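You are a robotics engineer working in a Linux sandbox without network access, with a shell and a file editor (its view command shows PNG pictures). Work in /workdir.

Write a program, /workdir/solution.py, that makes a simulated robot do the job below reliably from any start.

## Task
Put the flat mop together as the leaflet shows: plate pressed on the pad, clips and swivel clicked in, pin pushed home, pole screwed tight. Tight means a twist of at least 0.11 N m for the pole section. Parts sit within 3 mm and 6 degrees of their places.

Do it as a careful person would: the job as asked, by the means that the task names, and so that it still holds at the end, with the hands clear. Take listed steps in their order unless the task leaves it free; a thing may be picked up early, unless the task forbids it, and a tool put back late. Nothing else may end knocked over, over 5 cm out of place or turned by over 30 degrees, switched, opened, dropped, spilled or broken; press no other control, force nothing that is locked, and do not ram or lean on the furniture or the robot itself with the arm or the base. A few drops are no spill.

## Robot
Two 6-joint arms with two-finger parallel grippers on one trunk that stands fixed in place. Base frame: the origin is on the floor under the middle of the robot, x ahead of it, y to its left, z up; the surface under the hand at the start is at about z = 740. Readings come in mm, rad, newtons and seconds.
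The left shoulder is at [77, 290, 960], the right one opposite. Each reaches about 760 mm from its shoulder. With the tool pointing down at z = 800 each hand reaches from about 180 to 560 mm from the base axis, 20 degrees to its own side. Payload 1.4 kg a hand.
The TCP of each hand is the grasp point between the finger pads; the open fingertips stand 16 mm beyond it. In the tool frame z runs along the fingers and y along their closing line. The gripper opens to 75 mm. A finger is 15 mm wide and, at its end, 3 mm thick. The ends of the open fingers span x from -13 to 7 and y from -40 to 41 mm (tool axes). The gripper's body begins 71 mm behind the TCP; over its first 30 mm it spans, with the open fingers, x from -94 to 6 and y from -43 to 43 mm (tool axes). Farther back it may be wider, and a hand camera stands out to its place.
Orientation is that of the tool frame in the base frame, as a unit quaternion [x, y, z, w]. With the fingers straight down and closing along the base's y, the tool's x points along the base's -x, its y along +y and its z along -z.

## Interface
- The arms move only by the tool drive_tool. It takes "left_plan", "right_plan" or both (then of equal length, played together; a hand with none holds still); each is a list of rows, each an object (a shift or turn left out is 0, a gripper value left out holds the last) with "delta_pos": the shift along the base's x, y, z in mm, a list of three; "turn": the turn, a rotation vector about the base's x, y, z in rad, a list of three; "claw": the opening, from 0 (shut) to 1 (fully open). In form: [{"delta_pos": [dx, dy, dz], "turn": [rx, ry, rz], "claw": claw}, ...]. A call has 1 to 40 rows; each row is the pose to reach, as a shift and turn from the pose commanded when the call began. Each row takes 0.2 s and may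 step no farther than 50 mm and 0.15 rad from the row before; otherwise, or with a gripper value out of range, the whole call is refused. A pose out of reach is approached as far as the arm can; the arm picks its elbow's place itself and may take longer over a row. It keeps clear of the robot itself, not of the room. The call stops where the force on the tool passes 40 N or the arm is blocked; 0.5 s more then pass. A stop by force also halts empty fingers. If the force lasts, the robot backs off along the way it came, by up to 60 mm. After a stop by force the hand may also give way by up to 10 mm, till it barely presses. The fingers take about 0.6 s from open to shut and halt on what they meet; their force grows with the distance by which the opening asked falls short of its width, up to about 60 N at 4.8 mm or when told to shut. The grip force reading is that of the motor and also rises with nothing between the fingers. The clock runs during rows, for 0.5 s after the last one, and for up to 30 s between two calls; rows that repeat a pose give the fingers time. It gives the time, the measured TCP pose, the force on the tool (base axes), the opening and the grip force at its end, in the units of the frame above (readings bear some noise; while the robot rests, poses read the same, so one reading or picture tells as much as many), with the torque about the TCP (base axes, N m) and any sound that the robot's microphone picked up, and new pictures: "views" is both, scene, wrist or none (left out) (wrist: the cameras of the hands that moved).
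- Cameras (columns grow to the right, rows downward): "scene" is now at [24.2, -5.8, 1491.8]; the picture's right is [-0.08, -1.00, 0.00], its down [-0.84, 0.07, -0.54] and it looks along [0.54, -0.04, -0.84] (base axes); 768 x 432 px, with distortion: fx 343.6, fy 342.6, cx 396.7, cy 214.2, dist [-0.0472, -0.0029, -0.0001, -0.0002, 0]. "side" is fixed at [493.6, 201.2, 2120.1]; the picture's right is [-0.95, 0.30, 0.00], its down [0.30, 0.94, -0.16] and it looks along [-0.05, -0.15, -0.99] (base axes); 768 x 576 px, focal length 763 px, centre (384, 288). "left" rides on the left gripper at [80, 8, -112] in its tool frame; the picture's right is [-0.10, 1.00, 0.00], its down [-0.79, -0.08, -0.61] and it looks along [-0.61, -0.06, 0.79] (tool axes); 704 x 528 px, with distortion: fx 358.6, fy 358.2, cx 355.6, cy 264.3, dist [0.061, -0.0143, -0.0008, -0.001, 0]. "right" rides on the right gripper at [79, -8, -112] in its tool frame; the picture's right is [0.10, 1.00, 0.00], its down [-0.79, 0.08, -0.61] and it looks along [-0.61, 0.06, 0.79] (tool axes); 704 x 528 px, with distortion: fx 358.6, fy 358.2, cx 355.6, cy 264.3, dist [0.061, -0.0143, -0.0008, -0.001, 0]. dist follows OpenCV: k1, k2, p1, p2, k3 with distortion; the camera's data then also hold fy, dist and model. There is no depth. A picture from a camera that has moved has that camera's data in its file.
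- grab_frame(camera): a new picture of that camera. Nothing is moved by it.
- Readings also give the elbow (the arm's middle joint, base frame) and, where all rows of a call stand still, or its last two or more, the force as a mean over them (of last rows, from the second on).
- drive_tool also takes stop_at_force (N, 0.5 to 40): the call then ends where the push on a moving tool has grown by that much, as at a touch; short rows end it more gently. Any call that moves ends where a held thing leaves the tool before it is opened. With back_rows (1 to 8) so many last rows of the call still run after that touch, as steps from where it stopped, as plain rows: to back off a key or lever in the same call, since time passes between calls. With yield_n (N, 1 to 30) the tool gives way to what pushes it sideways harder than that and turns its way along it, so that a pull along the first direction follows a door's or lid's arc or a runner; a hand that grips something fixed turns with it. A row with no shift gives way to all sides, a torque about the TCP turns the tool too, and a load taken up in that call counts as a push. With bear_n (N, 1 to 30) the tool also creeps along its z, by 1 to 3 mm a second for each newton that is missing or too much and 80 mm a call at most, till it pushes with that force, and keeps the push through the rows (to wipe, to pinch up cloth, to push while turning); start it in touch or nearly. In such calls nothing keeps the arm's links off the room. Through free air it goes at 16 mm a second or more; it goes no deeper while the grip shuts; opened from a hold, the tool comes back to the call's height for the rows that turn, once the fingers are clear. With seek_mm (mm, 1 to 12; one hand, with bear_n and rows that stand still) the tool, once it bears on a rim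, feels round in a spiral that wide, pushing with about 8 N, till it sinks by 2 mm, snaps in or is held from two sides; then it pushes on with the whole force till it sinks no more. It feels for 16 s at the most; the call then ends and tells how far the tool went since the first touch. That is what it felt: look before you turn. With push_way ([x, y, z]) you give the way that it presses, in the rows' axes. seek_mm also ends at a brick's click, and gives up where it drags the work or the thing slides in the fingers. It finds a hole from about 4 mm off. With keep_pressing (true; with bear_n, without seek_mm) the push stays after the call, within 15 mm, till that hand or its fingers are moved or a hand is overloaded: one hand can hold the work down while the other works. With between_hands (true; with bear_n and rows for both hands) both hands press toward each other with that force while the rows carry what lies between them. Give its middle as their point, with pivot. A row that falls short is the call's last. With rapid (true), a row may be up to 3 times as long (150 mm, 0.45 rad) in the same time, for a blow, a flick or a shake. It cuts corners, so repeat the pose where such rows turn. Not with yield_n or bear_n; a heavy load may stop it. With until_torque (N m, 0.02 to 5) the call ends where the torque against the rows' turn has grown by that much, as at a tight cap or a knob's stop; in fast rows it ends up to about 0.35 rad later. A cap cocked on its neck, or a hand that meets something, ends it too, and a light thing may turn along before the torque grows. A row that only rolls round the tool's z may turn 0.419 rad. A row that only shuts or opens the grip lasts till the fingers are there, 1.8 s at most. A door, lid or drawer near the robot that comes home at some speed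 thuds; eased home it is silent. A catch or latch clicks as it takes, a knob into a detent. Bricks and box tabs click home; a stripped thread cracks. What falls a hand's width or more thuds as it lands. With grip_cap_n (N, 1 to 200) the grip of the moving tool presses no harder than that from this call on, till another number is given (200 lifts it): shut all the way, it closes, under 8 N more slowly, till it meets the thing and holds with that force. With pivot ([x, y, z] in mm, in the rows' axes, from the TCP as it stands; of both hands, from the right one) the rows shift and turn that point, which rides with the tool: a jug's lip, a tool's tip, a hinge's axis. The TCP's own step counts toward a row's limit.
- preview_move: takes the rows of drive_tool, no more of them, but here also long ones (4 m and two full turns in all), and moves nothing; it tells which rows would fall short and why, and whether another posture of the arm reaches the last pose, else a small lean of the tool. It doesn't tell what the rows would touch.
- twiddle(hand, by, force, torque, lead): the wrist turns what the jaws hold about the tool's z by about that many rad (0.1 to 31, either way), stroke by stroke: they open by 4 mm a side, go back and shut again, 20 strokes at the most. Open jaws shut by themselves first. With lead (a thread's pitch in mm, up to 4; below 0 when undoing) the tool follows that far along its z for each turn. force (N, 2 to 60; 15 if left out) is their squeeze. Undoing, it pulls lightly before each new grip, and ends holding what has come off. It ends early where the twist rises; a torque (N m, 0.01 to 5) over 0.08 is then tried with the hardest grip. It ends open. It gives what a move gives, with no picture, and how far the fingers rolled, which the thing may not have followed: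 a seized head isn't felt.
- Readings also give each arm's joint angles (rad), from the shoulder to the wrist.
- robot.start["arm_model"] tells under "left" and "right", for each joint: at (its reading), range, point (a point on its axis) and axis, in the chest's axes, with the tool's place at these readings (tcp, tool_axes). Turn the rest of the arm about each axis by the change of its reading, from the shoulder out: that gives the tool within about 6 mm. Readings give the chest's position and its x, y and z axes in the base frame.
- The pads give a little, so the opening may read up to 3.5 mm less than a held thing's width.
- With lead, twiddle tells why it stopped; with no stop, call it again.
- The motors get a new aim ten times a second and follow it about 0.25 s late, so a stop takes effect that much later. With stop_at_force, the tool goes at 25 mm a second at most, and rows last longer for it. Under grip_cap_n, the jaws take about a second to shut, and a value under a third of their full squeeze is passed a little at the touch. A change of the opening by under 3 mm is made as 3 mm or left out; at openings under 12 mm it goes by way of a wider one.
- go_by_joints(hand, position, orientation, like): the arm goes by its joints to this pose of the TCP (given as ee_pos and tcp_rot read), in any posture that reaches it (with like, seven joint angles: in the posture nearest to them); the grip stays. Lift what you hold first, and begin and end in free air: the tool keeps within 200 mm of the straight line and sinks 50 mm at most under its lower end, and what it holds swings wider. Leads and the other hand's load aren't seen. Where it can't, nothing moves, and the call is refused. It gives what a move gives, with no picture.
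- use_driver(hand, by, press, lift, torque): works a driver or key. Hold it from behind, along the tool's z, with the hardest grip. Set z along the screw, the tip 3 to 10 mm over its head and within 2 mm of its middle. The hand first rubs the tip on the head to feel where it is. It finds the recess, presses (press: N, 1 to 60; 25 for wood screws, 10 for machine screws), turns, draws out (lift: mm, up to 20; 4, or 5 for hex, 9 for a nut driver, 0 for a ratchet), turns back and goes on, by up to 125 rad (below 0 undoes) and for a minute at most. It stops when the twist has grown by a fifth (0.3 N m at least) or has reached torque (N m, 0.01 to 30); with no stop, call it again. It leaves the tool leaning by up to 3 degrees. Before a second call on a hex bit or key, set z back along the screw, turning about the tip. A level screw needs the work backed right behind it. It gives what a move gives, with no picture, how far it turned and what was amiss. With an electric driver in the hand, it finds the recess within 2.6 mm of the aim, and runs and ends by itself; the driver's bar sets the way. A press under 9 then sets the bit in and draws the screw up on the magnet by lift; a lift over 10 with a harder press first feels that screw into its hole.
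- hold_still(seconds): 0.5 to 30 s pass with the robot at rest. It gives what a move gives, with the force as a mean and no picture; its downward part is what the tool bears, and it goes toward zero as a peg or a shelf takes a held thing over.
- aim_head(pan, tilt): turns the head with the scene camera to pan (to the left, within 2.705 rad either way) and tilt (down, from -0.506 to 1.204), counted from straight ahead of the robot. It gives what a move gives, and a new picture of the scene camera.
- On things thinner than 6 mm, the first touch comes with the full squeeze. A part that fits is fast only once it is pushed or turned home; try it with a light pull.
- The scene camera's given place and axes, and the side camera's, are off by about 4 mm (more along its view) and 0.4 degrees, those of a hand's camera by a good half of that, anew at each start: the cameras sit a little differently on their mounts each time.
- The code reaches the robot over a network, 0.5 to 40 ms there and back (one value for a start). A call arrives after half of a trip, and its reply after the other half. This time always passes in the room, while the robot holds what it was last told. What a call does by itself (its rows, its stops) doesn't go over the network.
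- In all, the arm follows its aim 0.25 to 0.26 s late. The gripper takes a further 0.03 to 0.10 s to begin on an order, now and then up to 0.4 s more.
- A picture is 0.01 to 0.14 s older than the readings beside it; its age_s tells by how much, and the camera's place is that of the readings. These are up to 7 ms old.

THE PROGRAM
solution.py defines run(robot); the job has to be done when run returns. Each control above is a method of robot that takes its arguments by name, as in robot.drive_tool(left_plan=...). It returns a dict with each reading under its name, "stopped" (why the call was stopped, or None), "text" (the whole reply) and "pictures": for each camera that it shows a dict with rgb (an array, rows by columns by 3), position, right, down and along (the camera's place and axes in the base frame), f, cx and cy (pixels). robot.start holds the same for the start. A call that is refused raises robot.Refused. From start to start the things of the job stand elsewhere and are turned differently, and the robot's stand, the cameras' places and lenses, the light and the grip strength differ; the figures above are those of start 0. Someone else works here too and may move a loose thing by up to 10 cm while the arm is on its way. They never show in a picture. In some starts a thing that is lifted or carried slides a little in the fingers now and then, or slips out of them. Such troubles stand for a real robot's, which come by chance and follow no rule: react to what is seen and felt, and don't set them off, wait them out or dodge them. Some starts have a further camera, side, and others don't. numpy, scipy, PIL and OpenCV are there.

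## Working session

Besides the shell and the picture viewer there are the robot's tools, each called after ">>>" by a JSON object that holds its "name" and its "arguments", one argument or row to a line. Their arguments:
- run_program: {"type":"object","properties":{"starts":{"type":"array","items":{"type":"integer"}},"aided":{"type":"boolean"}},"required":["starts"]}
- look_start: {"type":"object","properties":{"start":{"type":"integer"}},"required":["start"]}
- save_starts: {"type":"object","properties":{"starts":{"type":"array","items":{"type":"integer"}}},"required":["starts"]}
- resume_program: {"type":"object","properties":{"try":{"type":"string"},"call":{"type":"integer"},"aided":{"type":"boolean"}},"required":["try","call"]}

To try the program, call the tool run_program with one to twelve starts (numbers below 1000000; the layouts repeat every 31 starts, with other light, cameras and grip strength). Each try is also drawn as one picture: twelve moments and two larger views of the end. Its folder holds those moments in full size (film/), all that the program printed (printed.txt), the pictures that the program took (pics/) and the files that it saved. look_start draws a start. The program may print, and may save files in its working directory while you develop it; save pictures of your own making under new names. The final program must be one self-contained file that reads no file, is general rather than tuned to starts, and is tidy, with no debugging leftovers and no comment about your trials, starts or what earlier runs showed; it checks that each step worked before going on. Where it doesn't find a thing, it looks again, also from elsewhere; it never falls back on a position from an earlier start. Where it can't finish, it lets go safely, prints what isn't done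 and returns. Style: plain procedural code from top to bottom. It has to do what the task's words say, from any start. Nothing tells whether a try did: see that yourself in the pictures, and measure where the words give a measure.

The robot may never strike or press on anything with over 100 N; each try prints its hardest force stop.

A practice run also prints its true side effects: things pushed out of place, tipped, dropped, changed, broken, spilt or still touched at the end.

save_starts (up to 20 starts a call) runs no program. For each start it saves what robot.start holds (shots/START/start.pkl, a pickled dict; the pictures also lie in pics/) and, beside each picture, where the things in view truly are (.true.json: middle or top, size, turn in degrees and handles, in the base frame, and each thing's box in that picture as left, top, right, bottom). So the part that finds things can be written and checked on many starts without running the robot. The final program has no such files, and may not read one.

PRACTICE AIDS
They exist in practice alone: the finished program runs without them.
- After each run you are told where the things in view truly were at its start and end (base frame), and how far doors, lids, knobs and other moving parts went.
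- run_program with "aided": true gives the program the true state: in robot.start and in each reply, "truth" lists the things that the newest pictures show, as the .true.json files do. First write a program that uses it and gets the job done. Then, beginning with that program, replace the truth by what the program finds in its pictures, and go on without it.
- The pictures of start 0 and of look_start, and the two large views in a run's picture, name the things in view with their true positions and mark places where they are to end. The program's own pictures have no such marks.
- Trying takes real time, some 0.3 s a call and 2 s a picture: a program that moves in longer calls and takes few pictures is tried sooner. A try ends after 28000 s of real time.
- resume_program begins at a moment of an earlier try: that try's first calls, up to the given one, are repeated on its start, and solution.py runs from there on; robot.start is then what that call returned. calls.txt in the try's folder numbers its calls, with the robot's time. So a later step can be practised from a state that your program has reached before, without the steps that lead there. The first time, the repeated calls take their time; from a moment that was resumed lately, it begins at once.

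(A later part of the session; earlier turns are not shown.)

```bash
cd /workdir; cat src/a_kin.py src/b_shapes.py src/b_parts.py
```

```text
import math
import time

import cv2
import numpy as np
from scipy.spatial import ConvexHull
from scipy.spatial.transform import Rotation

UP = np.array([0.0, 0.0, 1.0])
EX = np.array([1.0, 0.0, 0.0])
EY = np.array([0.0, 1.0, 0.0])
HANDS = ("left", "right")
SIDE = {"left": 1.0, "right": -1.0}
OTHER = {"left": "right", "right": "left"}
TABLE = 740.0
S = {}


class Trouble(Exception):
    """A step went wrong; it may be tried again after a fresh look."""


# ---------------------------------------------------------------- geometry


def unit(v):
    return np.asarray(v, float) / np.linalg.norm(v)


def rot(v):
    return cv2.Rodrigues(np.asarray(v, float))[0]


def rotvec(R):
    return Rotation.from_matrix(R[:3, :3]).as_rotvec()


def spin(axis, angle):
    """Rotation matrices about the x, y or z axis (0, 1, 2) for one angle or an array of them."""
    angle = np.asarray(angle, float)
    i, j = (axis + 1) % 3, (axis + 2) % 3
    R = np.zeros(angle.shape + (3, 3))
    R[..., axis, axis] = 1
    R[..., i, i] = R[..., j, j] = np.cos(angle)
    R[..., j, i] = np.sin(angle)
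    R[..., i, j] = -R[..., j, i]
    return R


def pose(R=None, p=None):
    R, p = np.eye(3) if R is None else np.asarray(R), np.zeros(3) if p is None else np.asarray(p)
    T = np.zeros(np.broadcast_shapes(R.shape[:-2], p.shape[:-1]) + (4, 4))
    T[..., :3, :3], T[..., :3, 3], T[..., 3, 3] = R, p, 1
    return T


def inv(T):
    return pose(T[:3, :3].T, -T[:3, :3].T @ T[:3, 3])


def apply(T, points):
    return np.asarray(points, float) @ T[:3, :3].T + T[:3, 3]


def shifted(T, d):
    return pose(T[..., :3, :3], T[..., :3, 3] + d)


def turned(T, v, about):
    R = rot(v)
    return pose(R @ T[:3, :3], about + R @ (T[:3, 3] - about))


def twist(T, T0):
    return np.r_[T[:3, 3] - T0[:3, 3], rotvec(T[:3, :3] @ T0[:3, :3].T)]


def nudged(T, d):
    return pose(rot(d[3:]) @ T[:3, :3], T[:3, 3] + d[:3])


def heading(T):
    return math.atan2(T[1, 0], T[0, 0])


def level(T, z):
    return pose(spin(2, heading(T)), (T[0, 3], T[1, 3], z))


def wrap(a, period=2 * math.pi):
    return (a + period / 2) % period - period / 2


def frame(z, y):
    z = unit(z)
    x = unit(np.cross(y, z))
    return np.column_stack([x, np.cross(z, x), z])


# ---------------------------------------------------------------- arm kinematics
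# An arm's calibration: base shift (0-2, mm), base lean (3-4), joint offsets (5-10), sag of the
# shoulder, elbow and wrist (11-13), and the camera's shift (14-16, mm) and turn (17-19) on its mount.

SHOULDER_OUT, UPPER_ARM, WRIST_DROP = 20.0, 264.0, 74.0
FOREARM, FOREARM_ANGLE = math.hypot(245, 60), math.atan2(60, 245)
WRIST_TO_TCP = np.array([44.0, 0.0, 166.3])
TOOL_DOWN = np.diag([-1.0, 1.0, -1.0])
Q_LOW = np.array([-1.9, -1.2, 0.25, -1.536, 0.3, -2.059])
Q_HIGH = np.array([1.75, 1.9, 2.85, 1.536, 2.84, 2.059])
STIFFNESS = np.array([80.0, 80.0, 80.0, 10.0, 10.0, 10.0])
FRICTION = np.radians([0.2, 0.7, 0.5, 0.35, 0.4, 0.4])


def arm_base(hand):
    return np.array([60.0, 300.0 * SIDE[hand], 960.0])


def chain(hand, q):
    """Shoulder, elbow, pitch joint and wrist centre of the nominal arm, and its tool pose."""
    s = SIDE[hand]
    R = spin(2, -s * q[..., 0])
    shoulder = arm_base(hand) + R[..., 0] * SHOULDER_OUT
    R = R @ spin(1, q[..., 1])
    elbow = shoulder + R[..., 2] * UPPER_ARM
    R = R @ spin(1, q[..., 2] - math.pi / 2)
    pitch = elbow + R @ (245.0, 0.0, 60.0)
    R = R @ spin(1, q[..., 3] - math.pi / 2)
    wrist = pitch - R[..., 2] * WRIST_DROP
    R = R @ spin(0, s * (q[..., 4] - math.pi / 2)) @ spin(2, s * q[..., 5]) @ TOOL_DOWN
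    return shoulder, elbow, pitch, wrist, pose(R, wrist + R @ WRIST_TO_TCP)


def nominal_joints(hand, T):
    """The elbow-up joint angles of the nominal arm for tool poses, and whether it is long enough."""
    s = SIDE[hand]
    w = T[..., :3, 3] - T[..., :3, :3] @ WRIST_TO_TCP - arm_base(hand)
    azimuth = np.arctan2(w[..., 1], w[..., 0])
    M = spin(2, -azimuth) @ T[..., :3, :3] @ TOOL_DOWN
    pitch = np.arctan2(M[..., 0, 2], M[..., 2, 2])
    r = np.hypot(w[..., 0], w[..., 1]) - SHOULDER_OUT + WRIST_DROP * np.sin(pitch)
    h = w[..., 2] + WRIST_DROP * np.cos(pitch)
    d = np.clip(np.hypot(r, h), 60, UPPER_ARM + FOREARM - 0.01)
    q1 = np.arctan2(r, h) - np.arccos((d * d + UPPER_ARM ** 2 - FOREARM ** 2) / (2 * d * UPPER_ARM))
    q2 = np.arccos((d * d - UPPER_ARM ** 2 - FOREARM ** 2) / (2 * FOREARM * UPPER_ARM)) + FOREARM_ANGLE
    q = np.stack([-s * azimuth, q1, q2, wrap(pitch - q1 - q2 + math.pi),
                  math.pi / 2 - s * np.arcsin(np.clip(M[..., 1, 2], -1, 1)), s * np.arctan2(M[..., 1, 0], M[..., 1, 1])], -1)
    return q, (d > 61) & (d < UPPER_ARM + FOREARM - 5)


def joint_error(q, c):
    """How far the links truly stand from the motors' readings: offsets and sag under their own weight."""
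    pitch, side = q[..., 1] + q[..., 2] + q[..., 3] - math.pi, q[..., 4] - math.pi / 2
    wrist = -np.sin(pitch) * (1 + 0.5 * np.cos(side))
    elbow = 4.6 * np.sin(q[..., 1] + q[..., 2] - FOREARM_ANGLE) + wrist
    zero = np.zeros_like(pitch)
    return c[5:11] + np.stack([zero, c[11] * (elbow + 8.2 * np.sin(q[..., 1]) - 8.5), c[12] * (elbow - 4.5), c[13] * wrist,
                               -0.5 * c[13] * np.sin(side) * np.cos(pitch), zero], -1)


def base_error(hand, c):
    return shifted(turned(np.eye(4), (c[3], c[4], 0), arm_base(hand)), c[:3])


def calibration(hand, x=None):
    return (S["x"] if x is None else x)[20 * HANDS.index(hand):][:20]


def tool_at(hand, q, x=None):
    """Where the tool truly is at these joint readings."""
    c = calibration(hand, x)
    return base_error(hand, c) @ chain(hand, q + joint_error(q, c))[4]


def joints_for(hand, T, margin=0.04):
    """The joint readings at which the tool truly has these poses, and whether the arm can take them."""
    c = calibration(hand)
    true, ok = nominal_joints(hand, inv(base_error(hand, c)) @ T)
    q = true - joint_error(true - joint_error(true, c), c)
    return q, ok & (q > Q_LOW + margin).all(-1) & (q < Q_HIGH - margin).all(-1) & (q[..., 2] > 0.45)


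def jacobian(hand, q):
    T = tool_at(hand, q)
    return np.array([twist(U, T) for U in tool_at(hand, q + 1e-5 * np.eye(6))]).T / 1e-5


# ---------------------------------------------------------------- shapes
# A shape is a set of convex solids and of edge samples. An edge sample has a core point, a tangent,
# a rounding radius, the normals of its two faces and a kind.

OUTLINE, BARREL, RIM = 0, 1, 2


def hull(points):
    h = ConvexHull(np.asarray(points, float))
    return {"points": h.points[h.vertices], "planes": np.unique(h.equations.round(4), axis=0)}


def block(low, high):
    return hull([(x, y, z) for x in (low[0], high[0]) for y in (low[1], high[1]) for z in (low[2], high[2])])


def samples(a, b, gap):
    a, b = np.asarray(a, float), np.asarray(b, float)
    n = max(1, round(np.linalg.norm(b - a) / gap))
    return a + (b - a) * (0.5 + np.arange(n)[:, None]) / n


def edge(a, b, n1, n2, radius, kind, gap):
    t = unit(np.subtract(b, a))
    return [np.r_[p, t, n1, n2, radius, kind] for p in samples(a, b, gap)]


def box(low, high, bevel=0.0, corner=0.0, gap=2.0):
    """A box with rounded edges; `corner` leaves the rounded upright corners of a slab out."""
    low, high, E = np.array(low, float), np.array(high, float), np.eye(3)
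    edges = []
    for k in range(2 if corner else 3):
        i, j = (k + 1) % 3, (k + 2) % 3
        for si in (-1, 1):
            for sj in (-1, 1):
                a, b = low + max(bevel, corner) + 0.5, high - max(bevel, corner) - 0.5
                a[i] = b[i] = high[i] - bevel if si > 0 else low[i] + bevel
                a[j] = b[j] = high[j] - bevel if sj > 0 else low[j] + bevel
                edges += edge(a, b, si * E[i], sj * E[j], bevel, OUTLINE, gap)
    return edges, [block(low + 0.3 * bevel, high - 0.3 * bevel)]


def rim(centre, half_x, half_y, inward, gap=2.0):
    """The edges of a level rectangle where a bright top face ends and something darker begins."""
    edges = []
    for n, t, d, w in ((EX, EY, half_x, half_y), (EY, EX, half_y, half_x)):
        for s in (-1, 1):
            c = np.asarray(centre, float) + s * d * n
            edges += edge(c - (w - 1.2) * t, c + (w - 1.2) * t, UP, -s * n if inward else s * n, 0, RIM, gap)
    return edges, []


def ring(centre, axis, radius, kind, count, bevel=0.0):
    F = frame(axis, (0.6, 0.64, 0.48))
    edges = []
    for a in np.arange(count) * 2 * math.pi / count:
        out = F @ (math.cos(a), math.sin(a), 0)
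        p = np.asarray(centre, float) + (radius - bevel) * out - bevel * F[:, 2]
        edges.append(np.r_[p, np.cross(F[:, 2], out), F[:, 2], -out if kind == RIM else out, bevel, kind])
    return edges, []


def cylinder(a, b, radius, ends=(1, 1), bevel=0.5, gap=2.0):
    a, b = np.array(a, float), np.array(b, float)
    t = unit(b - a)
    edges = [e for s in (1, -1) for e in edge((a + t, b - t)[::s][0], (a + t, b - t)[::s][1], t, t, radius, BARREL, gap)]
    for c, n, wanted in ((a, -t, ends[0]), (b, t, ends[1])):
        if wanted:
            edges += ring(c, n, radius, OUTLINE, 32, bevel)[0]
    F = frame(t, (0.6, 0.64, 0.48))
    round_ = [F @ (math.cos(k * math.pi / 8), math.sin(k * math.pi / 8), 0) * radius for k in range(16)]
    return edges, [hull([c + o for c in (a, b) for o in round_])]


def shape(colour, *pieces):
    E = np.array([e for p in pieces for e in p[0]])
    return {"colour": colour, "solids": [s for p in pieces for s in p[1]], "core": E[:, :3], "tangent": E[:, 3:6],
            "n1": E[:, 6:9], "n2": E[:, 9:12], "radius": E[:, 12], "kind": E[:, 13]}


# The parts (mm). Upright parts have their origin in the middle of their foot; the pin has it where its
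# shaft, which points along y, leaves the head.
PAD_TOP, PLATE_TOP, BOSS_TOP, SLOT_AT, HOLE_AT = 9.0, 11.0, 24.0, 135.0, 39.0
FORMS = {
    "pad": shape("white", box((-175, -57.5, 0), (175, 57.5, PAD_TOP), gap=8)),
    "plate": shape("teal", box((-165, -47.5, 0), (165, 47.5, PLATE_TOP), 0.5, 8, gap=4),
                   ([], [block((-24.3, -20.3, PLATE_TOP), (24.3, 20.3, BOSS_TOP))]),
                   rim((SLOT_AT, 0, PLATE_TOP), 7.5, 22.4, True), rim((-SLOT_AT, 0, PLATE_TOP), 7.5, 22.4, True),
                   rim((0, 0, BOSS_TOP), 17.4, 13.4, True), rim((0, 0, BOSS_TOP), 24.3, 20.3, False)),
    "clip": shape("grey", box((-13, -31, 7.7), (13, 31, 22), 3), ([], [block((-7, -22, 0), (7, 22, 8))])),
    "fork": shape("grey", box((-17, -13, 0), (17, 13, 24), 1.5), box((-17, 6.5, 24), (17, 13, 51), 1),
                  box((-17, -13, 24), (17, -6.5, 51), 1), ring((0, 13, HOLE_AT), EY, 4.3, RIM, 16),
                  ring((0, -13, HOLE_AT), -EY, 4.3, RIM, 16)),
    "socket": shape("teal", box((-12, -6, 0), (12, 6, 27), 0.5), cylinder((0, 0, 28), (0, 0, 84), 14, (1, 1), 1)),
    "pin": shape("red", box((-8, -21, -8), (8, 0, 8), 2), cylinder((0, 0, 0), (0, 32, 0), 4, (0, 1), 2)),
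    "pole": shape("teal", cylinder((0, 0, 0), (0, 0, 266), 14, gap=6)),
    "holder": shape("wood", box((-75, -40, 0), (75, 40, 36), 1, gap=5)),
    "leaflet": shape("white", box((-210, -97, 0), (210, 97, 265), gap=20)),
}


def form_of(name):
    return FORMS[name.rstrip("12")]


def finger_edges(hand):
    """The outline of the open fingers as the hand's own camera sees it, in the tool frame."""
    edges, to_camera, s0 = [], unit((1, 0, -1)), -SIDE[hand]
    lines = [((6.15, s0 * -23.5, -63.8), (6.15, s0 * -8.5, -63.8), UP, 14), ((6.15, s0 * -2, -66), (6.15, s0 * -2, -72), s0 * EY, 6)]
    for s in (-1, 1):
        tip, neck, root = (6.54, s * 40.24, 14.66), (6.54, s * 44.98, -12.14), (6.54, s * 58.43, -44.43)
        a, b, c, d = ((x, s * 37.5, z) for x, z in ((6.54, 14.66), (-4.48, 14.66), (-16.63, 1.3), (-36.91, -30)))
        lines += [(tip, neck, s * EY, 12), (neck, root, s * EY, 20), (a, b, -s * EY, 5), (b, c, -s * EY, 10),
                  (c, d, -s * EY, 14), ((6.54, s * 38, 14.66), (6.54, s * 39.74, 14.66), UP, 3)]
    for a, b, out, count in lines:
        a, b = np.array(a), np.array(b)
        edges += [np.r_[a + (b - a) * k, unit(b - a), to_camera, out, 0, RIM] for k in np.linspace(0.12, 0.88, count)]
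    return shape("dark", (edges, []))


def gripper_pieces(hand, opening):
    """The corners of the convex pieces of a gripper, in the tool frame."""
    sections = ((15, -4.6, 2.8), (1.3, -16.7, 5.2), (-12, -25.5, 7.5), (-47, -48, 22.5), (-57, -55, 25), (-72, -64, 25))
    pieces, h, s0 = [], opening / 2, -SIDE[hand]
    for s in (-1, 1):
        for part in (sections[:3], sections[2:]):
            pieces.append([(x, s * (h + y), z) for z, far, thick in part for x in (6.6, far) for y in (0, thick)])
    for xs, ys, zs in (((-12, 6.3), (-s0 * (h + 25), s0 * (36 - h)), (-76, -63.5)), ((-94, -10), (-47, 47), (-101, -64)),
                       ((-20, 3), (-47, 47), (-101, -75))):
        pieces.append([(x, y, z) for x in xs for y in ys for z in zs])
    return [np.array(p, float) for p in pieces]
```

```bash
cd /workdir; cat src/c_plan.py src/d_vision.py
```

```text
# ---------------------------------------------------------------- clearance and routes

SHELF = block((-90, -430, 795), (160, 430, 862))
FIXTURES = [SHELF, block((-40, -40, 860), (40, 40, 1500)), block((900, -900, 0), (1100, 900, 2000))]
CRUISE = 850.0


def hand_balls(hand, opening):
    """Balls (x, y, z, radius) that cover a gripper, in the tool frame. The first 40 are its fingers."""
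    rows = ((13.7, 1.6, (-3, 1, 5)), (6, 2.2, (-10, -3, 4.4)), (-4, 3.2, (-17, -10, -3, 3.4)), (-17, 5.5, (-23, -15, -7, 1)),
            (-35, 9, (-31, -17, -2.5)), (-54, 12.5, (-41, -23, -6)))
    balls = [(x, s * (opening / 2 + r), z, r) for s in (-1, 1) for z, r, xs in rows for x in xs]
    wide = max(47, opening / 2 + 25)
    balls += [(x, y * (wide - 14), z, 17) for x in (-80, -56, -32, -8) for y in (-1, -0.33, 0.33, 1) for z in (-78, -90)]
    balls += [(x, s * (wide - 4), -68, 7) for x in (-90, 2) for s in (-1, 1)]
    balls += [(-44, 0, z, 38) for z in (-115, -140, -166)]
    balls += [(87, 8 * SIDE[hand], -120, 25)] + [(x, 6 * SIDE[hand], -128, 14) for x in (58, 34, 10)]
    return np.array(balls, float)


def load_balls(name, grip):
    """Balls that cover a held part, in the tool frame."""
    points = form_of(name)["core"]
    points = points[np.unique(np.round(points / 10), axis=0, return_index=True)[1]]
    radius = {"pole": 14, "socket": 9}.get(name, 3)
    if name == "pole":
        points = samples((0, 0, 6), (0, 0, 260), 12)
    return np.column_stack([apply(grip, points), np.full(len(points), radius)])


def arm_balls(hand, q, local):
    """The balls of a gripper and of its arm's links for an array of joint readings."""
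    c = calibration(hand)
    shoulder, elbow, pitch, wrist, T = chain(hand, q + joint_error(q, c))
    links = [(pitch + wrist) / 2] + [pitch + (elbow - pitch) * k for k in np.linspace(0, 1, 7)]
    links += [elbow + (shoulder - elbow) * k for k in np.linspace(0.17, 1, 6)]
    centres = np.concatenate([local[:, :3] @ T[:, :3, :3].transpose(0, 2, 1) + T[:, None, :3, 3], np.stack(links, 1)], 1)
    return apply(base_error(hand, c), centres), np.r_[local[:, 3], 46, 46, [36] * 5, 50, [36] * 5, 45]


def obstacles(skip=()):
    found = [(s["planes"], s["points"]) for s in FIXTURES]
    for name, T in S["at"].items():
        if name not in skip:
            for s in form_of(name)["solids"]:
                N = s["planes"][:, :3] @ T[:3, :3].T
                found.append((np.column_stack([N, s["planes"][:, 3] - N @ T[:3, 3]]), apply(T, s["points"])))
    return found


def gaps(centres, radii, things, near=45.0):
    """The least distance between each set of balls and some convex things, up to `near`."""
    least = np.full(len(centres), near)
    low, high = (centres - radii[:, None]).min(1) - near, (centres + radii[:, None]).max(1) + near
    for planes, points in things:
        close = np.flatnonzero((low < points.max(0)).all(1) & (high > points.min(0)).all(1))
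        if len(close):
            d = (centres[close].astype(np.float32) @ planes[:, :3].T.astype(np.float32) + planes[:, 3].astype(np.float32)).max(2)
            least[close] = np.minimum(least[close], (d - radii).min(1))
    return least


def ball_gaps(a, radii_a, b, radii_b):
    d2 = (a * a).sum(-1)[..., None] + (b * b).sum(-1)[..., None, :] - 2 * a @ np.swapaxes(b, -1, -2)
    return (np.sqrt(np.maximum(d2, 0)) - radii_a[:, None] - radii_b).min((-1, -2))


def clearance(hand, q, opening, load=None, skip=(), floor=TABLE, alone=False):
    """How far an arm and its load stay from everything else, for an array of joint readings."""
    q = np.atleast_2d(q)
    local = hand_balls(hand, opening)
    count = len(local)
    if load is not None:
        local = np.vstack([local, load_balls(*load)])
    centres, radii = arm_balls(hand, q, local)
    moving, bulky = slice(0, -5), np.r_[40:count]
    least = np.minimum(gaps(centres[:, moving], radii[moving], obstacles(skip)), (centres[..., 2] - radii).min(1) - floor)
    column = arm_base(hand) + calibration(hand)[:3] - np.outer((0, 40, 80), UP)
    own = np.concatenate([centres[:, -5:], np.broadcast_to(column, (len(q), 3, 3))], 1)
    least = np.minimum(least, ball_gaps(centres[:, :len(local)], radii[:len(local)], own, np.r_[radii[-5:], 45, 45, 45]))
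    if not alone:
        other = OTHER[hand]
        theirs, their_radii = arm_balls(other, S["q"][other][None], hand_balls(other, S["opening"][other])[::-2])
        close = np.flatnonzero(ball_gaps(centres[:, bulky[-7:]], radii[bulky[-7:]], theirs[0], their_radii) < 330)
        least[close] = np.minimum(least[close], ball_gaps(centres[close], radii, theirs[0], their_radii) - 4)
    return least


def between(a, b, step=0.03):
    return np.linspace(a, b, max(2, math.ceil(np.abs((b - a) * (1, 1, 1, 0.7, 0.6, 0.5)).max() / step) + 1))


def straight(hand, A, B, step=8.0):
    """The joint readings along a straight line of the tool, or None."""
    d = twist(B, A)
    n = math.ceil(max(1, np.linalg.norm(d[:3]) / step, np.linalg.norm(d[3:]) / 0.05))
    q, ok = joints_for(hand, np.array([nudged(A, d * k / n) for k in range(n + 1)]), 0.0)
    return q if ok.all() and np.abs(np.diff(q, axis=0)).max() < 0.3 else None


def connect(a, b, free, rng, tries):
    """Corner postures of a free way from a to b (two trees grown toward each other), or None."""
    if free(between(a, b)).all():
        return [a, b]
    trees = [([a], [-1]), ([b], [-1])]
    for attempt in range(tries):
        goal = np.clip(a + (b - a) * rng.random() + rng.normal(0, 0.25 + 0.6 * attempt / tries, 6), Q_LOW + 0.1, Q_HIGH - 0.1)
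        goal[2] = max(goal[2], 0.6)
        arrived = False
        for nodes, parents in trees[::1 if attempt % 2 else -1]:
            nearest = int(np.linalg.norm(np.array(nodes) - goal, axis=1).argmin())
            way = between(nodes[nearest], goal)
            count = int(np.cumprod(free(way)).sum())
            arrived = count == len(way)
            if count < 2 or (count < 5 and not arrived):
                arrived = False
                break
            goal = way[count - 1 if arrived else count - 3]
            nodes.append(goal)
            parents.append(nearest)
        if arrived:
            halves = []
            for nodes, parents in trees:
                chain_ = [len(nodes) - 1]
                for _ in nodes:
                    if parents[chain_[-1]] >= 0:
                        chain_.append(parents[chain_[-1]])
                halves.append([nodes[k] for k in chain_])
            corners, kept, at = halves[0][::-1] + halves[1][1:], [a], 0
            for _ in corners:
                if at < len(corners) - 1:
                    at = next(k for k in range(len(corners) - 1, at, -1) if k == at + 1 or free(between(corners[at], corners[k])).all())
                    kept.append(corners[at])
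            return kept
    return None


def route(hand, goal, opening):
    """Joint readings along a clear way to a posture: up, across above the loose parts, and down again."""
    start, load, rng = S["q"][hand], S["load"][hand], np.random.default_rng(len(S["at"]))

    def room(q, floor=TABLE):
        return clearance(hand, q, opening, load, floor=floor)

    def rise(q):
        T, least = tool_at(hand, q), min(6.0, room(q)[0]) - 1.5
        local = np.vstack([hand_balls(hand, opening)] + ([load_balls(*load)] if load else []))
        missing = CRUISE + 14 - (apply(T, local[:, :3])[:, 2] - local[:, 3]).min()
        for way in (UP, -T[:3, 2], unit(UP + 0.5 * EX), unit(UP - 0.5 * T[:3, 2] * (1, 1, 0))):
            up = straight(hand, T, shifted(T, way * max(missing, 0) / max(way[2], 0.5)))
            if up is not None and room(up).min() > least:
                return up
        return q[None]

    direct = between(start, goal)
    if np.linalg.norm(tool_at(hand, direct)[:, :3, 3] - tool_at(hand, goal)[:3, 3], axis=1).max() < 90:
        gap = room(direct)
        if gap.min() > min(10.0, gap[0] - 1, gap[-1] - 1):
            return direct
    up, down = rise(start), rise(goal)[::-1]
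    for a, b, floor, margin, tries in ((up, down, CRUISE - 12, 22, 40), (up, down, CRUISE - 12, 10, 80), (up, down, TABLE, 10, 150),
                                       (start[None], goal[None], TABLE, 6, 250)):
        ends = np.array([a[-1], b[0]])
        spare = room(ends, floor)

        def free(q):
            slack = np.minimum(spare, margin) - 1 + 25 * np.linalg.norm(q[:, None] - ends, axis=2)
            return room(q, floor) > np.minimum(margin, slack.min(1))

        corners = connect(ends[0], ends[1], free, rng, tries) if spare.min() > -3 or floor == TABLE else None
        if corners:
            return np.vstack([a] + [between(p, r) for p, r in zip(corners, corners[1:])] + [b])
    raise Trouble(f"no clear way for the {hand} arm")


# ---------------------------------------------------------------- pictures and edge fitting


def camera_pose(picture):
    U, _, V = np.linalg.svd(np.column_stack([picture["right"], picture["down"], picture["along"]]))
    return pose(U @ V, picture["position"])


def make_view(picture):
    rgb = picture["rgb"].astype(np.float32)
    return {"rgb": rgb, "T": camera_pose(picture), "f": np.array([picture["f"], picture.get("fy", picture["f"])]),
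            "c": np.array([picture["cx"], picture["cy"]]), "dist": np.array(picture.get("dist", np.zeros(5)), float),
            "free": np.ones(rgb.shape[:2], np.uint8)}


def project(view, points):
    X = apply(inv(view["T"]), points)
    z = np.maximum(X[:, 2], 1.0)
    x, y = np.clip(X[:, 0] / z, -1.8, 1.8), np.clip(X[:, 1] / z, -1.8, 1.8)
    k1, k2, p1, p2, _ = view["dist"]
    r2 = np.minimum(x * x + y * y, 2.5)
    g = 1 + r2 * (k1 + k2 * r2)
    return np.column_stack([x * g + 2 * p1 * x * y + p2 * (r2 + 2 * x * x),
                            y * g + 2 * p2 * x * y + p1 * (r2 + 2 * y * y)]) * view["f"] + view["c"]


def rays(view, uv):
    K = np.array([[view["f"][0], 0, view["c"][0]], [0, view["f"][1], view["c"][1]], [0, 0, 1]])
    n = cv2.undistortPoints(np.asarray(uv, float).reshape(-1, 1, 2), K, view["dist"])[:, 0]
    return np.column_stack([n, np.ones(len(n))]) @ view["T"][:3, :3].T


def on_level(view, uv, z):
    d = rays(view, uv)
    return view["T"][:3, 3] + d * ((z - view["T"][2, 3]) / np.minimum(d[:, 2], -0.02))[:, None]


def crosses(solids, eye, points, grow, far):
    """Which of the rays from the eye through the points meet a solid before `far` (1 at the point)."""
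    hit = np.zeros(len(points), bool)
    for s in solids:
        N = s["planes"][:, :3]
        rate = (points - eye) @ N.T
        rate[np.abs(rate) < 1e-9] = 1e-9
        t = -(N @ eye + s["planes"][:, 3] - grow) / rate
        enter = np.where(rate < 0, t, 0).max(1)
        hit |= enter < np.minimum(np.where(rate > 0, t, np.inf).min(1), far)
    return hit


def visible_edges(view, form, T, others=()):
    """The edge samples of a shape that a view can show: points, pixels, outward pixel normals, kinds."""
    eye = apply(inv(T), view["T"][:3, 3])
    kind, sight = form["kind"], eye - form["core"]
    sight /= np.linalg.norm(sight, axis=1)[:, None]
    f1, f2 = (sight * form["n1"]).sum(1), (sight * form["n2"]).sum(1)
    out = np.cross(form["tangent"], sight)
    length = np.linalg.norm(out, axis=1)
    out /= np.maximum(length, 1e-6)[:, None]
    way = np.where(kind[:, None] == RIM, form["n2"], form["n1"] + form["n2"])
    out[(kind != BARREL) & ((out * way).sum(1) < 0)] *= -1
    keep = (length > 0.2) & np.where(kind == RIM, f1 > 0.2, (kind == BARREL) | (f1 * f2 < 0))
    index = np.flatnonzero(keep)
    P, out = (form["core"] + out * form["radius"][:, None])[index], out[index]
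    ok = ~crosses(form["solids"], eye, P, -0.35, 1.0)
    ok &= (kind[index] == RIM) | ~crosses(form["solids"], eye, P + 1.2 * out, 0.0, 9.0)
    X = apply(T, P)
    for solids, U, grow in others:
        ok &= ~crosses(solids, apply(inv(U), view["T"][:3, 3]), apply(inv(U), X), grow, 1.0)
    uv = project(view, X)
    h, w = view["free"].shape
    ok &= (uv > 4).all(1) & (uv < (w - 5, h - 5)).all(1) & ((X - view["T"][:3, 3]) @ view["T"][:3, 2] > 30)
    ok[ok] = view["free"][uv[ok, 1].round().astype(int), uv[ok, 0].round().astype(int)] > 0
    X, uv, index = X[ok], uv[ok], index[ok]
    t = project(view, X + 0.1 * form["tangent"][index] @ T[:3, :3].T) - uv
    normal = t[:, ::-1] * (1, -1) / np.maximum(np.linalg.norm(t, axis=1), 1e-9)[:, None]
    normal *= np.sign(((project(view, X + 0.1 * out[ok] @ T[:3, :3].T) - uv) * normal).sum(1))[:, None]
    return X, uv, normal, kind[index], index


def tint(rgb):
    """How far a colour leans to blue-green (above 0) or to red (below 0), whatever its brightness."""
    cool = (rgb[..., 1] + rgb[..., 2]) / 2
    return (cool - rgb[..., 0]) / (cool + rgb[..., 0] + 12)


TINTS = {"teal": (0.17, 1.0), "grey": (-0.02, 0.15), "red": (-1.0, -0.28), "white": (-0.08, 0.06), "dark": (-0.1, 0.15)}


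def find_edges(view, colour, uv, normal, kind, reach):
    """For each sample the offset of the best edge along its normal (px), and that edge's quality (0 to 1)."""
    s = np.arange(-reach - 3.0, reach + 3.01, 0.5)
    along = normal[:, ::-1] * (1, -1)
    grid = (uv[:, None] + normal[:, None] * s[None, :, None]).astype(np.float32)
    profile = sum(cv2.remap(view["rgb"], grid + (k * along[:, None]).astype(np.float32), None, cv2.INTER_LINEAR,
                            borderMode=cv2.BORDER_REPLICATE) for k in (-1.5, -0.5, 0.5, 1.5)) / 4
    n = len(s)
    inside, outside = profile[:, 1:n - 9], profile[:, 9:n - 1]
    step = profile[:, 3:n - 7] - profile[:, 7:n - 3]
    light = (inside.mean(2) + outside.mean(2)) / 2 + 15
    low, high = TINTS[colour]
    own = tint(inside)
    belongs = np.exp(-(np.maximum(0, np.maximum(low - own, own - high)) / 0.05) ** 2)
    change = own - tint(outside)
    if colour == "teal":
        change = np.maximum(change, 0)
    hue_step = ((step[..., 1] + step[..., 2]) / 2 - step[..., 0]) / light * np.sign(change)
    outline = np.maximum(hue_step, 0) * np.clip(np.abs(change) / 0.08, 0, 1)
    response = np.where((kind == RIM)[:, None], np.maximum(step.mean(2) / light * (-1 if colour == "dark" else 1), 0), outline)
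    mid = response[:, 1:-1]
    peak = (mid >= response[:, :-2]) & (mid > response[:, 2:])
    at = s[6:n - 6]
    strength = mid * belongs[:, 1:-1] * peak
    best = (np.sqrt(strength) * np.exp(-0.7 * (at / reach) ** 2)).argmax(1)
    rows = np.arange(len(uv))
    a, b, c = (response[rows, best + k] for k in range(3))
    offset = at[best] + 0.25 * np.clip((a - c) / np.minimum(a - 2 * b + c, -1e-6), -1, 1)
    return offset, np.clip((strength[rows, best] - 0.035) / 0.07, 0, 1)


def belief(mm, degrees, R=None):
    """The information matrix for these uncertainties along and about the axes R."""
    W = np.diag(1 / np.r_[np.ones(3) * mm, np.radians(np.ones(3) * degrees)] ** 2)
    B = np.kron(np.eye(2), np.eye(3) if R is None else R)
    return B @ W @ B.T


def edge_jacobian(view, X, normal, origin):
    C = apply(inv(view["T"]), X)
    g = np.column_stack([normal, -(normal * C[:, :2]).sum(1) / C[:, 2]]) * (view["f"][0] / C[:, 2:])
    g = g @ view["T"][:3, :3].T
    return np.hstack([g, np.cross(X - origin, g)])


def fit(views, form, T0, prior, others=(), reaches=(10, 7, 5, 3, 2, 2), start=None):
    """Fit a shape's pose to the edges in some views. Gives the pose, its score and the pictures' information."""
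    T = T0 if start is None else start
    result = {"T": T, "score": 0.0, "count": 0, "info": np.zeros((6, 6))}
    for reach in reaches:
        J, offset, quality = [], [], []
        for view in views:
            X, uv, normal, kind, _ = visible_edges(view, form, T, others)
            if len(X):
                o, w = find_edges(view, form["colour"], uv, normal, kind, reach)
                J.append(edge_jacobian(view, X, normal, T[:3, 3]))
                offset.append(o)
                quality.append(w)
        if sum(map(len, J)) < 8:
            return dict(result, score=0.0, count=0)
        J, offset, quality = np.vstack(J), np.concatenate(offset), np.concatenate(quality)
        away, d = twist(T, T0), np.zeros(6)
        for scale in np.geomspace(0.6 * reach, max(0.5, 0.15 * reach), 5):
            w = quality / (1 + ((offset - J @ d) / scale) ** 2) ** 2
            H = J.T @ (J * w[:, None])
            trust = 1 / max(1.0, 0.3 * reach) ** 2
            d = np.linalg.solve(H * trust + prior, trust * J.T @ (w * offset) - prior @ away)
        T = nudged(T, d)
        good = quality * np.exp(-0.5 * ((offset - J @ d) / 0.8) ** 2)
        result = {"T": T, "score": good.mean(), "count": good.sum(), "info": H}
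    return result
```

```bash
cd /workdir; cat src/e_robot.py src/x_dog.py src/x_log.py src/e4.py mock.py lg.py viz.py
```

```text
# ---------------------------------------------------------------- moving the arms
# The arms are commanded by joint angles, which are turned into rows of the nominal tool pose.


def call(control, **arguments):
    reply = getattr(S["robot"], control)(**arguments)
    take_readings(reply)
    return reply


def read_pose(reply, hand):
    return pose(Rotation.from_quat(reply[hand + "_tcp_rot"]).as_matrix(), reply[hand + "_ee_pos"])


def take_readings(reply):
    for hand in HANDS:
        if hand + "_ee_pos" in reply:
            S["read"][hand] = read_pose(reply, hand)
            S["q"][hand] = (np.delete(reply[hand + "_joint angles"], 2) + nominal_joints(hand, S["read"][hand])[0]) / 2
            S["opening"][hand] = reply[hand + "_opening"]
            S["force"][hand] = np.array(reply[hand + "_contact_force"])
            S["torque"][hand] = np.array(reply[hand + "_wrist_torque"])
    S["sounds"] += [str(value) for key, value in reply.items() if "sound" in key or "heard" in key]


def tool(hand):
    return tool_at(hand, S["q"][hand])


def send(plans, **options):
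    """Play joint rows {hand: (rows, opening)}; an opening of None holds the grip."""
    length = max(len(rows) for rows, _ in plans.values())
    for first in range(0, length, 40):
        arguments, ends = {}, {}
        for hand, (rows, opening) in plans.items():
            part = np.asarray(rows)[np.minimum(np.arange(first, min(first + 40, length)), len(rows) - 1)]
            steps = [twist(T, S["aim"][hand]) for T in chain(hand, part)[4]]
            grip = {} if opening is None else {"claw": float(np.clip(opening / 75, 0, 1))}
            arguments[hand + "_plan"] = [{"delta_pos": d[:3].tolist(), "turn": d[3:].tolist(), **grip} for d in steps]
            ends[hand] = part[-1]
        reply = call("drive_tool", **arguments, **options)
        short = [str(value) for key, value in reply.items() if "out of reach" in key]
        for hand in plans:
            S["cmd"][hand] = S["q"][hand] if reply["stopped"] or short else ends[hand]
            S["aim"][hand] = chain(hand, S["cmd"][hand])[4]
            S["unsure"][hand] |= bool(reply["stopped"] or short)
        if reply["stopped"] or short:
            raise Trouble(reply["stopped"] or short[0])


def timed(hand, path, speed):
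    """Rows that follow a joint path from the present command at `speed` mm a row, easing in and out."""
    path = np.vstack([S["cmd"][hand], path])
    path = np.vstack([between(a, b, 0.02) for a, b in zip(path, path[1:])])
    T = chain(hand, path)[4]
    turn = np.arccos(np.clip((np.einsum("nij,nij->n", T[1:, :3, :3], T[:-1, :3, :3]) - 1) / 2, -1, 1))
    cost = np.maximum(np.linalg.norm(np.diff(T[:, :3, 3], axis=0), axis=1) / speed, turn / min(0.14, speed / 250))
    length = np.r_[0, np.cumsum(np.maximum(cost, np.abs(np.diff(path, axis=0)).max(1) / 0.16) + 1e-9)]
    n = math.ceil(length[-1] + 1.5)
    pace = np.minimum(1, 0.4 * np.minimum(np.arange(1, n + 1), np.arange(n, 0, -1)))
    if pace.sum() < length[-1]:
        pace = np.insert(pace, n // 2, 1.0)
    at = np.cumsum(pace) * length[-1] / pace.sum()
    return np.column_stack([np.interp(at, length, path[:, j]) for j in range(6)])


def follow(hand, path, speed=40.0, opening=None, rest=0):
    rows = timed(hand, path, speed)
    send({hand: (np.vstack([rows] + [rows[-1]] * rest), opening)})


def travel(hand, goal, opening=None):
    width = max(S["opening"][hand], opening or 0)
    follow(hand, route(hand, goal, width), 30.0 if S["load"][hand] else 42.0, opening, rest=1)


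PARK = np.array([-1.5, -0.25, 1.5, 1.25, math.pi / 2, 0.0])


def clear_the_view():
    """Raise both hands above everything and swing the arms out to the sides."""
    for stage in ("up", "out"):
        plans = {}
        for hand in HANDS:
            T = tool(hand)
            if stage == "up":
                out = unit((T[:3, 3] - arm_base(hand)) * (1, 1, 0))
                goal = turned(shifted(T, UP * (1085 - T[2, 3])), np.cross(out, UP) * 0.6, T[:3, 3] * (1, 1, 0) + 1085 * UP)
                d = twist(goal, T)
                path = joints_for(hand, np.array([nudged(T, d * np.r_[[k] * 3, [k ** 1.5] * 3]) for k in np.linspace(0.1, 1, 10)]))[0]
                path = np.clip(path, Q_LOW + 0.02, Q_HIGH - 0.02)
            else:
                path = [np.r_[S["q"][hand][0], PARK[1:]], PARK]
            plans[hand] = (timed(hand, path, 40.0), 75.0)
        send(plans)


def begin(robot):
    S.clear()
    S.update(robot=robot, at={}, sounds=[], x=PRIOR_MEAN.copy(), P=PRIOR_COV.copy(), mount={},
             **{key: {} for key in ("read", "q", "opening", "force", "torque")},
             load={hand: None for hand in HANDS}, unsure={hand: False for hand in HANDS})
    take_readings(robot.start)
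    S["aim"], S["cmd"] = dict(S["read"]), dict(S["q"])
    for hand in HANDS:
        S["mount"][hand] = inv(S["read"][hand]) @ camera_pose(robot.start["pictures"][hand])

# ---- development watchdog
import threading as _th, ctypes as _ct
_DOG = {'t': time.time(), 'in_call': False, 'n': 0, 't0': time.time(), 'limit': 2400}


class Watchdog(BaseException):
    pass


def _watch(ident):
    while not _DOG.get('done'):
        _th.Event().wait(2)
        if (not _DOG['in_call'] and time.time() - _DOG['t'] > 150) or time.time() - _DOG['t0'] > _DOG['limit']:
            _ct.pythonapi.PyThreadState_SetAsyncExc(_ct.c_ulong(ident), _ct.py_object(Watchdog))
            _DOG['t'] = time.time(); _DOG['t0'] += 60


def start_dog():
    _DOG.update(t=time.time(), t0=time.time(), done=False)
    _th.Thread(target=_watch, args=(_th.get_ident(),), daemon=True).start()


# ---- development logging
import pickle
LOG = []
np.set_printoptions(precision=2, suppress=True, linewidth=170)


class Spy:
    def __init__(self, robot):
        self.robot = robot; self.start = robot.start; self.Refused = robot.Refused
        self.keep('start', {}, robot.start)

    def keep(self, name, kw, r):
        e = {k: v for k, v in r.items() if k not in ('pictures', 'text')}
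        e['pictures'] = {c: dict(p, rgb=cv2.imencode('.jpg', p['rgb'][:, :, ::-1], [cv2.IMWRITE_JPEG_QUALITY, 97, cv2.IMWRITE_JPEG_SAMPLING_FACTOR, cv2.IMWRITE_JPEG_SAMPLING_FACTOR_444])[1]) for c, p in r.get('pictures', {}).items()}
        e['call'] = name; e['kw'] = kw
        e['S'] = pickle.loads(pickle.dumps({k: v for k, v in S.items() if k not in ('robot', 'views', 'P')}))
        LOG.append(e)

    def __getattr__(self, name):
        def f(**kw):
            _DOG['in_call'] = True
            try: r = getattr(self.robot, name)(**kw)
            finally: _DOG.update(in_call=False, t=time.time())
            self.keep(name, kw, r)
            return r
        return f


def note(*a):
    t = [e['time'] for e in LOG if 'time' in e]
    print(f'[{len(LOG) - 1} t={t[-1]:.0f}]', *a, flush=True)


def finish():
    _DOG['done'] = True
    print('real time', round(time.time() - _DOG['t0']), 'cpu', round(time.process_time()), 'calls', len(LOG), 'pictures', sum(len(e['pictures']) for e in LOG))
    pickle.dump(LOG, open('log.pkl', 'wb'))


def truth_things(r):
    names = {'mop pad': 'pad', 'mop plate': 'plate', 'pole socket': 'socket', 'hinge pin': 'pin', 'end clip': 'clip', 'swivel fork': 'fork', 'pole section': 'pole', 'mop parts holder': 'holder', 'mop leaflet': 'leaflet'}
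    out = {}
    for t in r['truth']:
        n = names[t['name']]; R = spin(2, math.radians(t['yaw']))
        mid = {'pin': (0, 5.5, 0)}.get(n, (0, 0, t['size'][2] / 2))
        if n == 'fork' and t['tilt'] > 45: R = R @ spin(0, math.pi / 2)
        if n == 'clip': n += '2' if 'clip1' in out else '1'
        out[n] = pose(R, np.array(t['centre']) - R @ mid)
    return out

PRIOR_MEAN = np.zeros(52); PRIOR_COV = np.eye(52)
for k in (0, 20): PRIOR_MEAN[k] = 15; PRIOR_MEAN[k + 8] = 0.07


def run(robot):
    start_dog(); robot = Spy(robot); begin(robot)
    rng = np.random.default_rng(int(abs(robot.start['left_ee_pos'][0] * 10)))
    try:
        clear_the_view()
        seen = {}
        for pan, tilt in ((0.45, 1.0), (-0.45, 1.0), (0, 1.0)):
            r = call('aim_head', pan=pan, tilt=tilt)
            for t in r['truth']: seen[(t['name'], tuple(t['centre']))] = t
        S['at'] = truth_things({'truth': seen.values()})
        if 'leaflet' not in S['at']: S['at']['leaflet'] = pose(spin(2, math.pi / 2), (S['at']['pad'][0, 3] + 190, 0, 740))
        pl = S['at']['plate'][:3, 3]
        for h in HANDS:
            n = 0
            for attempt in range(3000):
                if n >= VIEWS: break
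                cam = np.array([rng.uniform(200, 560), rng.uniform(-150, 400) * SIDE[h], rng.uniform(860, 1080)])
                d = unit(pl + rng.uniform(-50, 50, 3) * (1, 1, 0) - cam)
                a = rng.uniform(-3.14, 3.14)
                R = frame(d, (math.cos(a), math.sin(a), 0)) @ spin(1, 0.35)
                T = pose(R, cam - R @ S['mount'][h][:3, 3])
                q, ok = joints_for(h, T, 0.1)
                if not ok or d[2] > -0.45 or clearance(h, q, 75)[0] < 28 or T[2, 3] < 800: continue
                try: travel(h, q)
                except Trouble as e: note('trouble', e); continue
                call('grab_frame', camera=h); n += 1
            travel(h, PARK)
    finally:
        finish()
VIEWS = 10
import pickle,sys,numpy as np
from scipy.spatial.transform import Rotation as Ro
from tab import truth
class Mock:
    class Refused(Exception): pass
    def __init__(s,n):
        s.start=pickle.load(open(f'/workdir/shots/{n}/start.pkl','rb')); s.start['truth']=truth(n); s.r=dict(s.start); s.r['pictures']={}; s.n=0
    def drive_tool(s,left_plan=None,right_plan=None,**k):
        s.n+=1; s.r=dict(s.r)
        for h,p in(('left',left_plan),('right',right_plan)):
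            if p:
                assert 1<=len(p)<=40
                a=np.zeros(3);b=Ro.identity()
                for row in p:
                    d=np.array(row.get('delta_pos',[0,0,0]));t=Ro.from_rotvec(row.get('turn',[0,0,0]))
                    assert np.linalg.norm(d-a)<=50 and (t*b.inv()).magnitude()<=0.15,'step'
                    a,b=d,t
                s.r[h+'_ee_pos']=list(np.array(s.r[h+'_ee_pos'])+a); s.r[h+'_tcp_rot']=list((b*Ro.from_quat(s.r[h+'_tcp_rot'])).as_quat())
                s.r[h+'_joint angles']=list(np.insert(g['nominal_joints'](h,g['read_pose'](s.r,h))[0],2,0))
        return s.r
    def __getattr__(s,n):
        def f(**k): s.n+=1; return s.r
        return f
if __name__=='__main__':
    g={};exec(open('/workdir/solution.py').read(),g); import os; os.chdir('/tmp'); m=Mock(int(sys.argv[1])); g['run'](m); print('calls',m.n)
import pickle,glob,cv2,numpy as np
from mont import mont
def load(run):
    d=glob.glob(f'/workdir/runs/{int(run):03d}_*')[0]
    return pickle.load(open(d+'/log.pkl','rb'))
def pic(e,cam=None):
    cam=cam or list(e['pictures'])[0]
    p=dict(e['pictures'][cam]); p['rgb']=cv2.imdecode(p['rgb'],1)[:,:,::-1].copy(); return p
def proj(p,X):
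    X=np.atleast_2d(np.array(X,float)); R=np.array([p['right'],p['down'],p['along']])
    K=np.array([[p['f'],0,p['cx']],[0,p.get('fy',p['f']),p['cy']],[0,0,1]])
    return cv2.projectPoints((X-p['position'])@R.T,np.zeros(3),np.zeros(3),K,np.array(p.get('dist',np.zeros(5)),float))[0][:,0]
def crop(p,uv,w=160,h=None,s=3,label=''):
    h=h or w
    M=np.float32([[s,0,-s*(uv[0]-w/2)],[0,s,-s*(uv[1]-h/2)]])
    im=cv2.warpAffine(p['rgb'][:,:,::-1],M,(int(w*s),int(h*s)),flags=cv2.INTER_CUBIC)
    cv2.putText(im,label,(3,14),0,0.5,(0,255,255),1)
    return im
def draw(view, items, s=2, centre=None, size=None, label='', found=True):
    h, w = view['free'].shape
    if centre is None: centre, size = (w / 2, h / 2), (w, h)
    o = np.array(centre) - np.array(size) / 2
    M = np.float32([[s, 0, -s * o[0]], [0, s, -s * o[1]]])
    img = view['rgb'].copy(); img[view['free'] == 0, 0] += 30
    im = cv2.warpAffine(np.clip(img[:, :, ::-1], 0, 255).astype(np.uint8), M, (int(size[0] * s), int(size[1] * s)), flags=cv2.INTER_CUBIC)
    for it in items:
        form, T = it[:2]
        X, uv, n, k, _ = visible_edges(view, form, T, it[2] if len(it) > 2 else ())
        if not len(X): continue
        off, q = find_edges(view, form['colour'], uv, n, k, 3)
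        for a, b, c in zip(uv, off, q):
            col = (0, 255, 0) if c > 0.3 and abs(b) < 0.8 else (0, 255, 255) if c > 0.3 else (255, 0, 255)
            cv2.circle(im, tuple(np.round((a - o) * s * 8).astype(int)), 8, col, -1, cv2.LINE_AA, 3)
    cv2.putText(im, label, (3, 14), 0, 0.5, (0, 255, 255), 1)
    return im
```

>>> {"name": "run_program", "arguments": {
  "starts": [0,5,12,7],
  "aided": true
}}

```text
start 0: the program ran to its end; ended at 104 s after 47 calls; force stops 0; side effects: none; picture: runs/008_start0/film.png
truly, at the start (base frame, mm): mop pad middle [515.0, -30.0, 744.0], turned -90.0 degrees; mop plate middle [352.0, -10.0, 752.0], turned -82.0 degrees; pole socket middle [485.0, -92.0, 791.0], turned -106.0 degrees; hinge pin middle [327.0, -330.0, 748.0], turned 114.0 degrees; end clip middle [396.0, 226.0, 751.0], turned 52.0 degrees; end clip middle [539.0, 362.0, 751.0], turned 51.0 degrees; swivel fork middle [476.0, 206.0, 753.0], turned 11.0 degrees; pole section middle [508.0, -353.0, 885.0], turned -101.0 degrees; mop parts holder middle [516.0, -313.0, 758.0], turned -101.0 degrees
truly, at the end (base frame, mm): mop pad middle [515.0, -30.0, 744.0], turned -90.0 degrees; mop plate middle [352.0, -10.0, 752.0], turned -82.0 degrees; pole socket middle [485.0, -92.0, 791.0], turned -106.0 degrees; hinge pin middle [327.0, -330.0, 748.0], turned 114.0 degrees; end clip middle [396.0, 226.0, 751.0], turned 52.0 degrees; end clip middle [539.0, 362.0, 751.0], turned 51.0 degrees; swivel fork middle [476.0, 206.0, 753.0], turned 11.0 degrees; pole section middle [508.0, -353.0, 885.0], turned -101.0 degrees
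real time 54 cpu 1 calls 48 pictures 27

start 5: the program ran to its end; ended at 98 s after 47 calls; force stops 0; side effects: none; picture: runs/008_start5/film.png
truly, at the start (base frame, mm): mop pad middle [503.0, 24.0, 744.0], turned -89.0 degrees; mop plate middle [364.0, 4.0, 752.0], turned -89.0 degrees; pole socket middle [501.0, 37.0, 791.0], turned -31.0 degrees; hinge pin middle [633.0, -11.0, 748.0], turned -35.0 degrees; end clip middle [573.0, 246.0, 751.0], turned -54.0 degrees; end clip middle [479.0, 292.0, 751.0], turned 91.0 degrees; swivel fork middle [363.0, 303.0, 753.0], turned -179.0 degrees; pole section middle [510.0, -315.0, 885.0], turned -75.0 degrees; mop parts holder middle [500.0, -276.0, 758.0], turned -75.0 degrees
truly, at the end (base frame, mm): mop pad middle [503.0, 24.0, 744.0], turned -89.0 degrees; mop plate middle [364.0, 4.0, 752.0], turned -89.0 degrees; pole socket middle [501.0, 37.0, 791.0], turned -31.0 degrees; hinge pin middle [633.0, -11.0, 748.0], turned -35.0 degrees; end clip middle [573.0, 246.0, 751.0], turned -54.0 degrees; end clip middle [479.0, 292.0, 751.0], turned 91.0 degrees; swivel fork middle [363.0, 303.0, 753.0], turned -179.0 degrees; pole section middle [510.0, -315.0, 885.0], turned -75.0 degrees
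real time 52 cpu 1 calls 48 pictures 27

start 12: the program ran to its end; ended at 87 s after 47 calls; force stops 0; side effects: none; picture: runs/008_start12/film.png
truly, at the start (base frame, mm): mop pad middle [452.0, 75.0, 744.0], turned -95.0 degrees; mop plate middle [289.0, -3.0, 752.0], turned -87.0 degrees; pole socket middle [346.0, -9.0, 763.0], turned -97.0 degrees; hinge pin middle [327.0, -307.0, 748.0], turned -143.0 degrees; end clip middle [348.0, 321.0, 751.0], turned 69.0 degrees; end clip middle [497.0, 478.0, 751.0], turned 103.0 degrees; swivel fork middle [459.0, 321.0, 753.0], turned -173.0 degrees; pole section middle [510.0, -300.0, 885.0], turned -89.0 degrees; mop parts holder middle [510.0, -260.0, 758.0], turned -89.0 degrees; mop leaflet middle [733.0, 176.0, 873.0], turned -86.0 degrees
truly, at the end (base frame, mm): mop pad middle [452.0, 75.0, 744.0], turned -95.0 degrees; mop plate middle [289.0, -3.0, 752.0], turned -87.0 degrees; pole socket middle [346.0, -9.0, 763.0], turned -97.0 degrees; hinge pin middle [327.0, -307.0, 748.0], turned -143.0 degrees; end clip middle [348.0, 321.0, 751.0], turned 69.0 degrees; end clip middle [497.0, 478.0, 751.0], turned 103.0 degrees; swivel fork middle [459.0, 321.0, 753.0], turned -173.0 degrees; pole section middle [510.0, -300.0, 885.0], turned -89.0 degrees
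real time 48 cpu 1 calls 48 pictures 27

start 7: the program ran to its end; ended at 105 s after 47 calls; force stops 0; side effects: none; picture: runs/008_start7/film.png
truly, at the start (base frame, mm): mop pad middle [523.0, 58.0, 744.0], turned -83.0 degrees; mop plate middle [334.0, 76.0, 752.0], turned -90.0 degrees; pole socket middle [617.0, -258.0, 782.0], turned 143.0 degrees; hinge pin middle [350.0, -240.0, 748.0], turned 124.0 degrees; end clip middle [348.0, 302.0, 751.0], turned -155.0 degrees; end clip middle [484.0, 413.0, 751.0], turned 116.0 degrees; swivel fork middle [462.0, 308.0, 753.0], turned -179.0 degrees; pole section middle [499.0, -265.0, 885.0], turned -68.0 degrees; mop parts holder middle [484.0, -228.0, 758.0], turned -68.0 degrees
truly, at the end (base frame, mm): mop pad middle [523.0, 58.0, 744.0], turned -83.0 degrees; mop plate middle [334.0, 76.0, 752.0], turned -90.0 degrees; pole socket middle [617.0, -258.0, 782.0], turned 143.0 degrees; hinge pin middle [350.0, -240.0, 748.0], turned 124.0 degrees; end clip middle [348.0, 302.0, 751.0], turned -155.0 degrees; end clip middle [484.0, 413.0, 751.0], turned 116.0 degrees; swivel fork middle [462.0, 308.0, 753.0], turned -179.0 degrees; pole section middle [499.0, -265.0, 885.0], turned -68.0 degrees
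real time 54 cpu 1 calls 48 pictures 27
```

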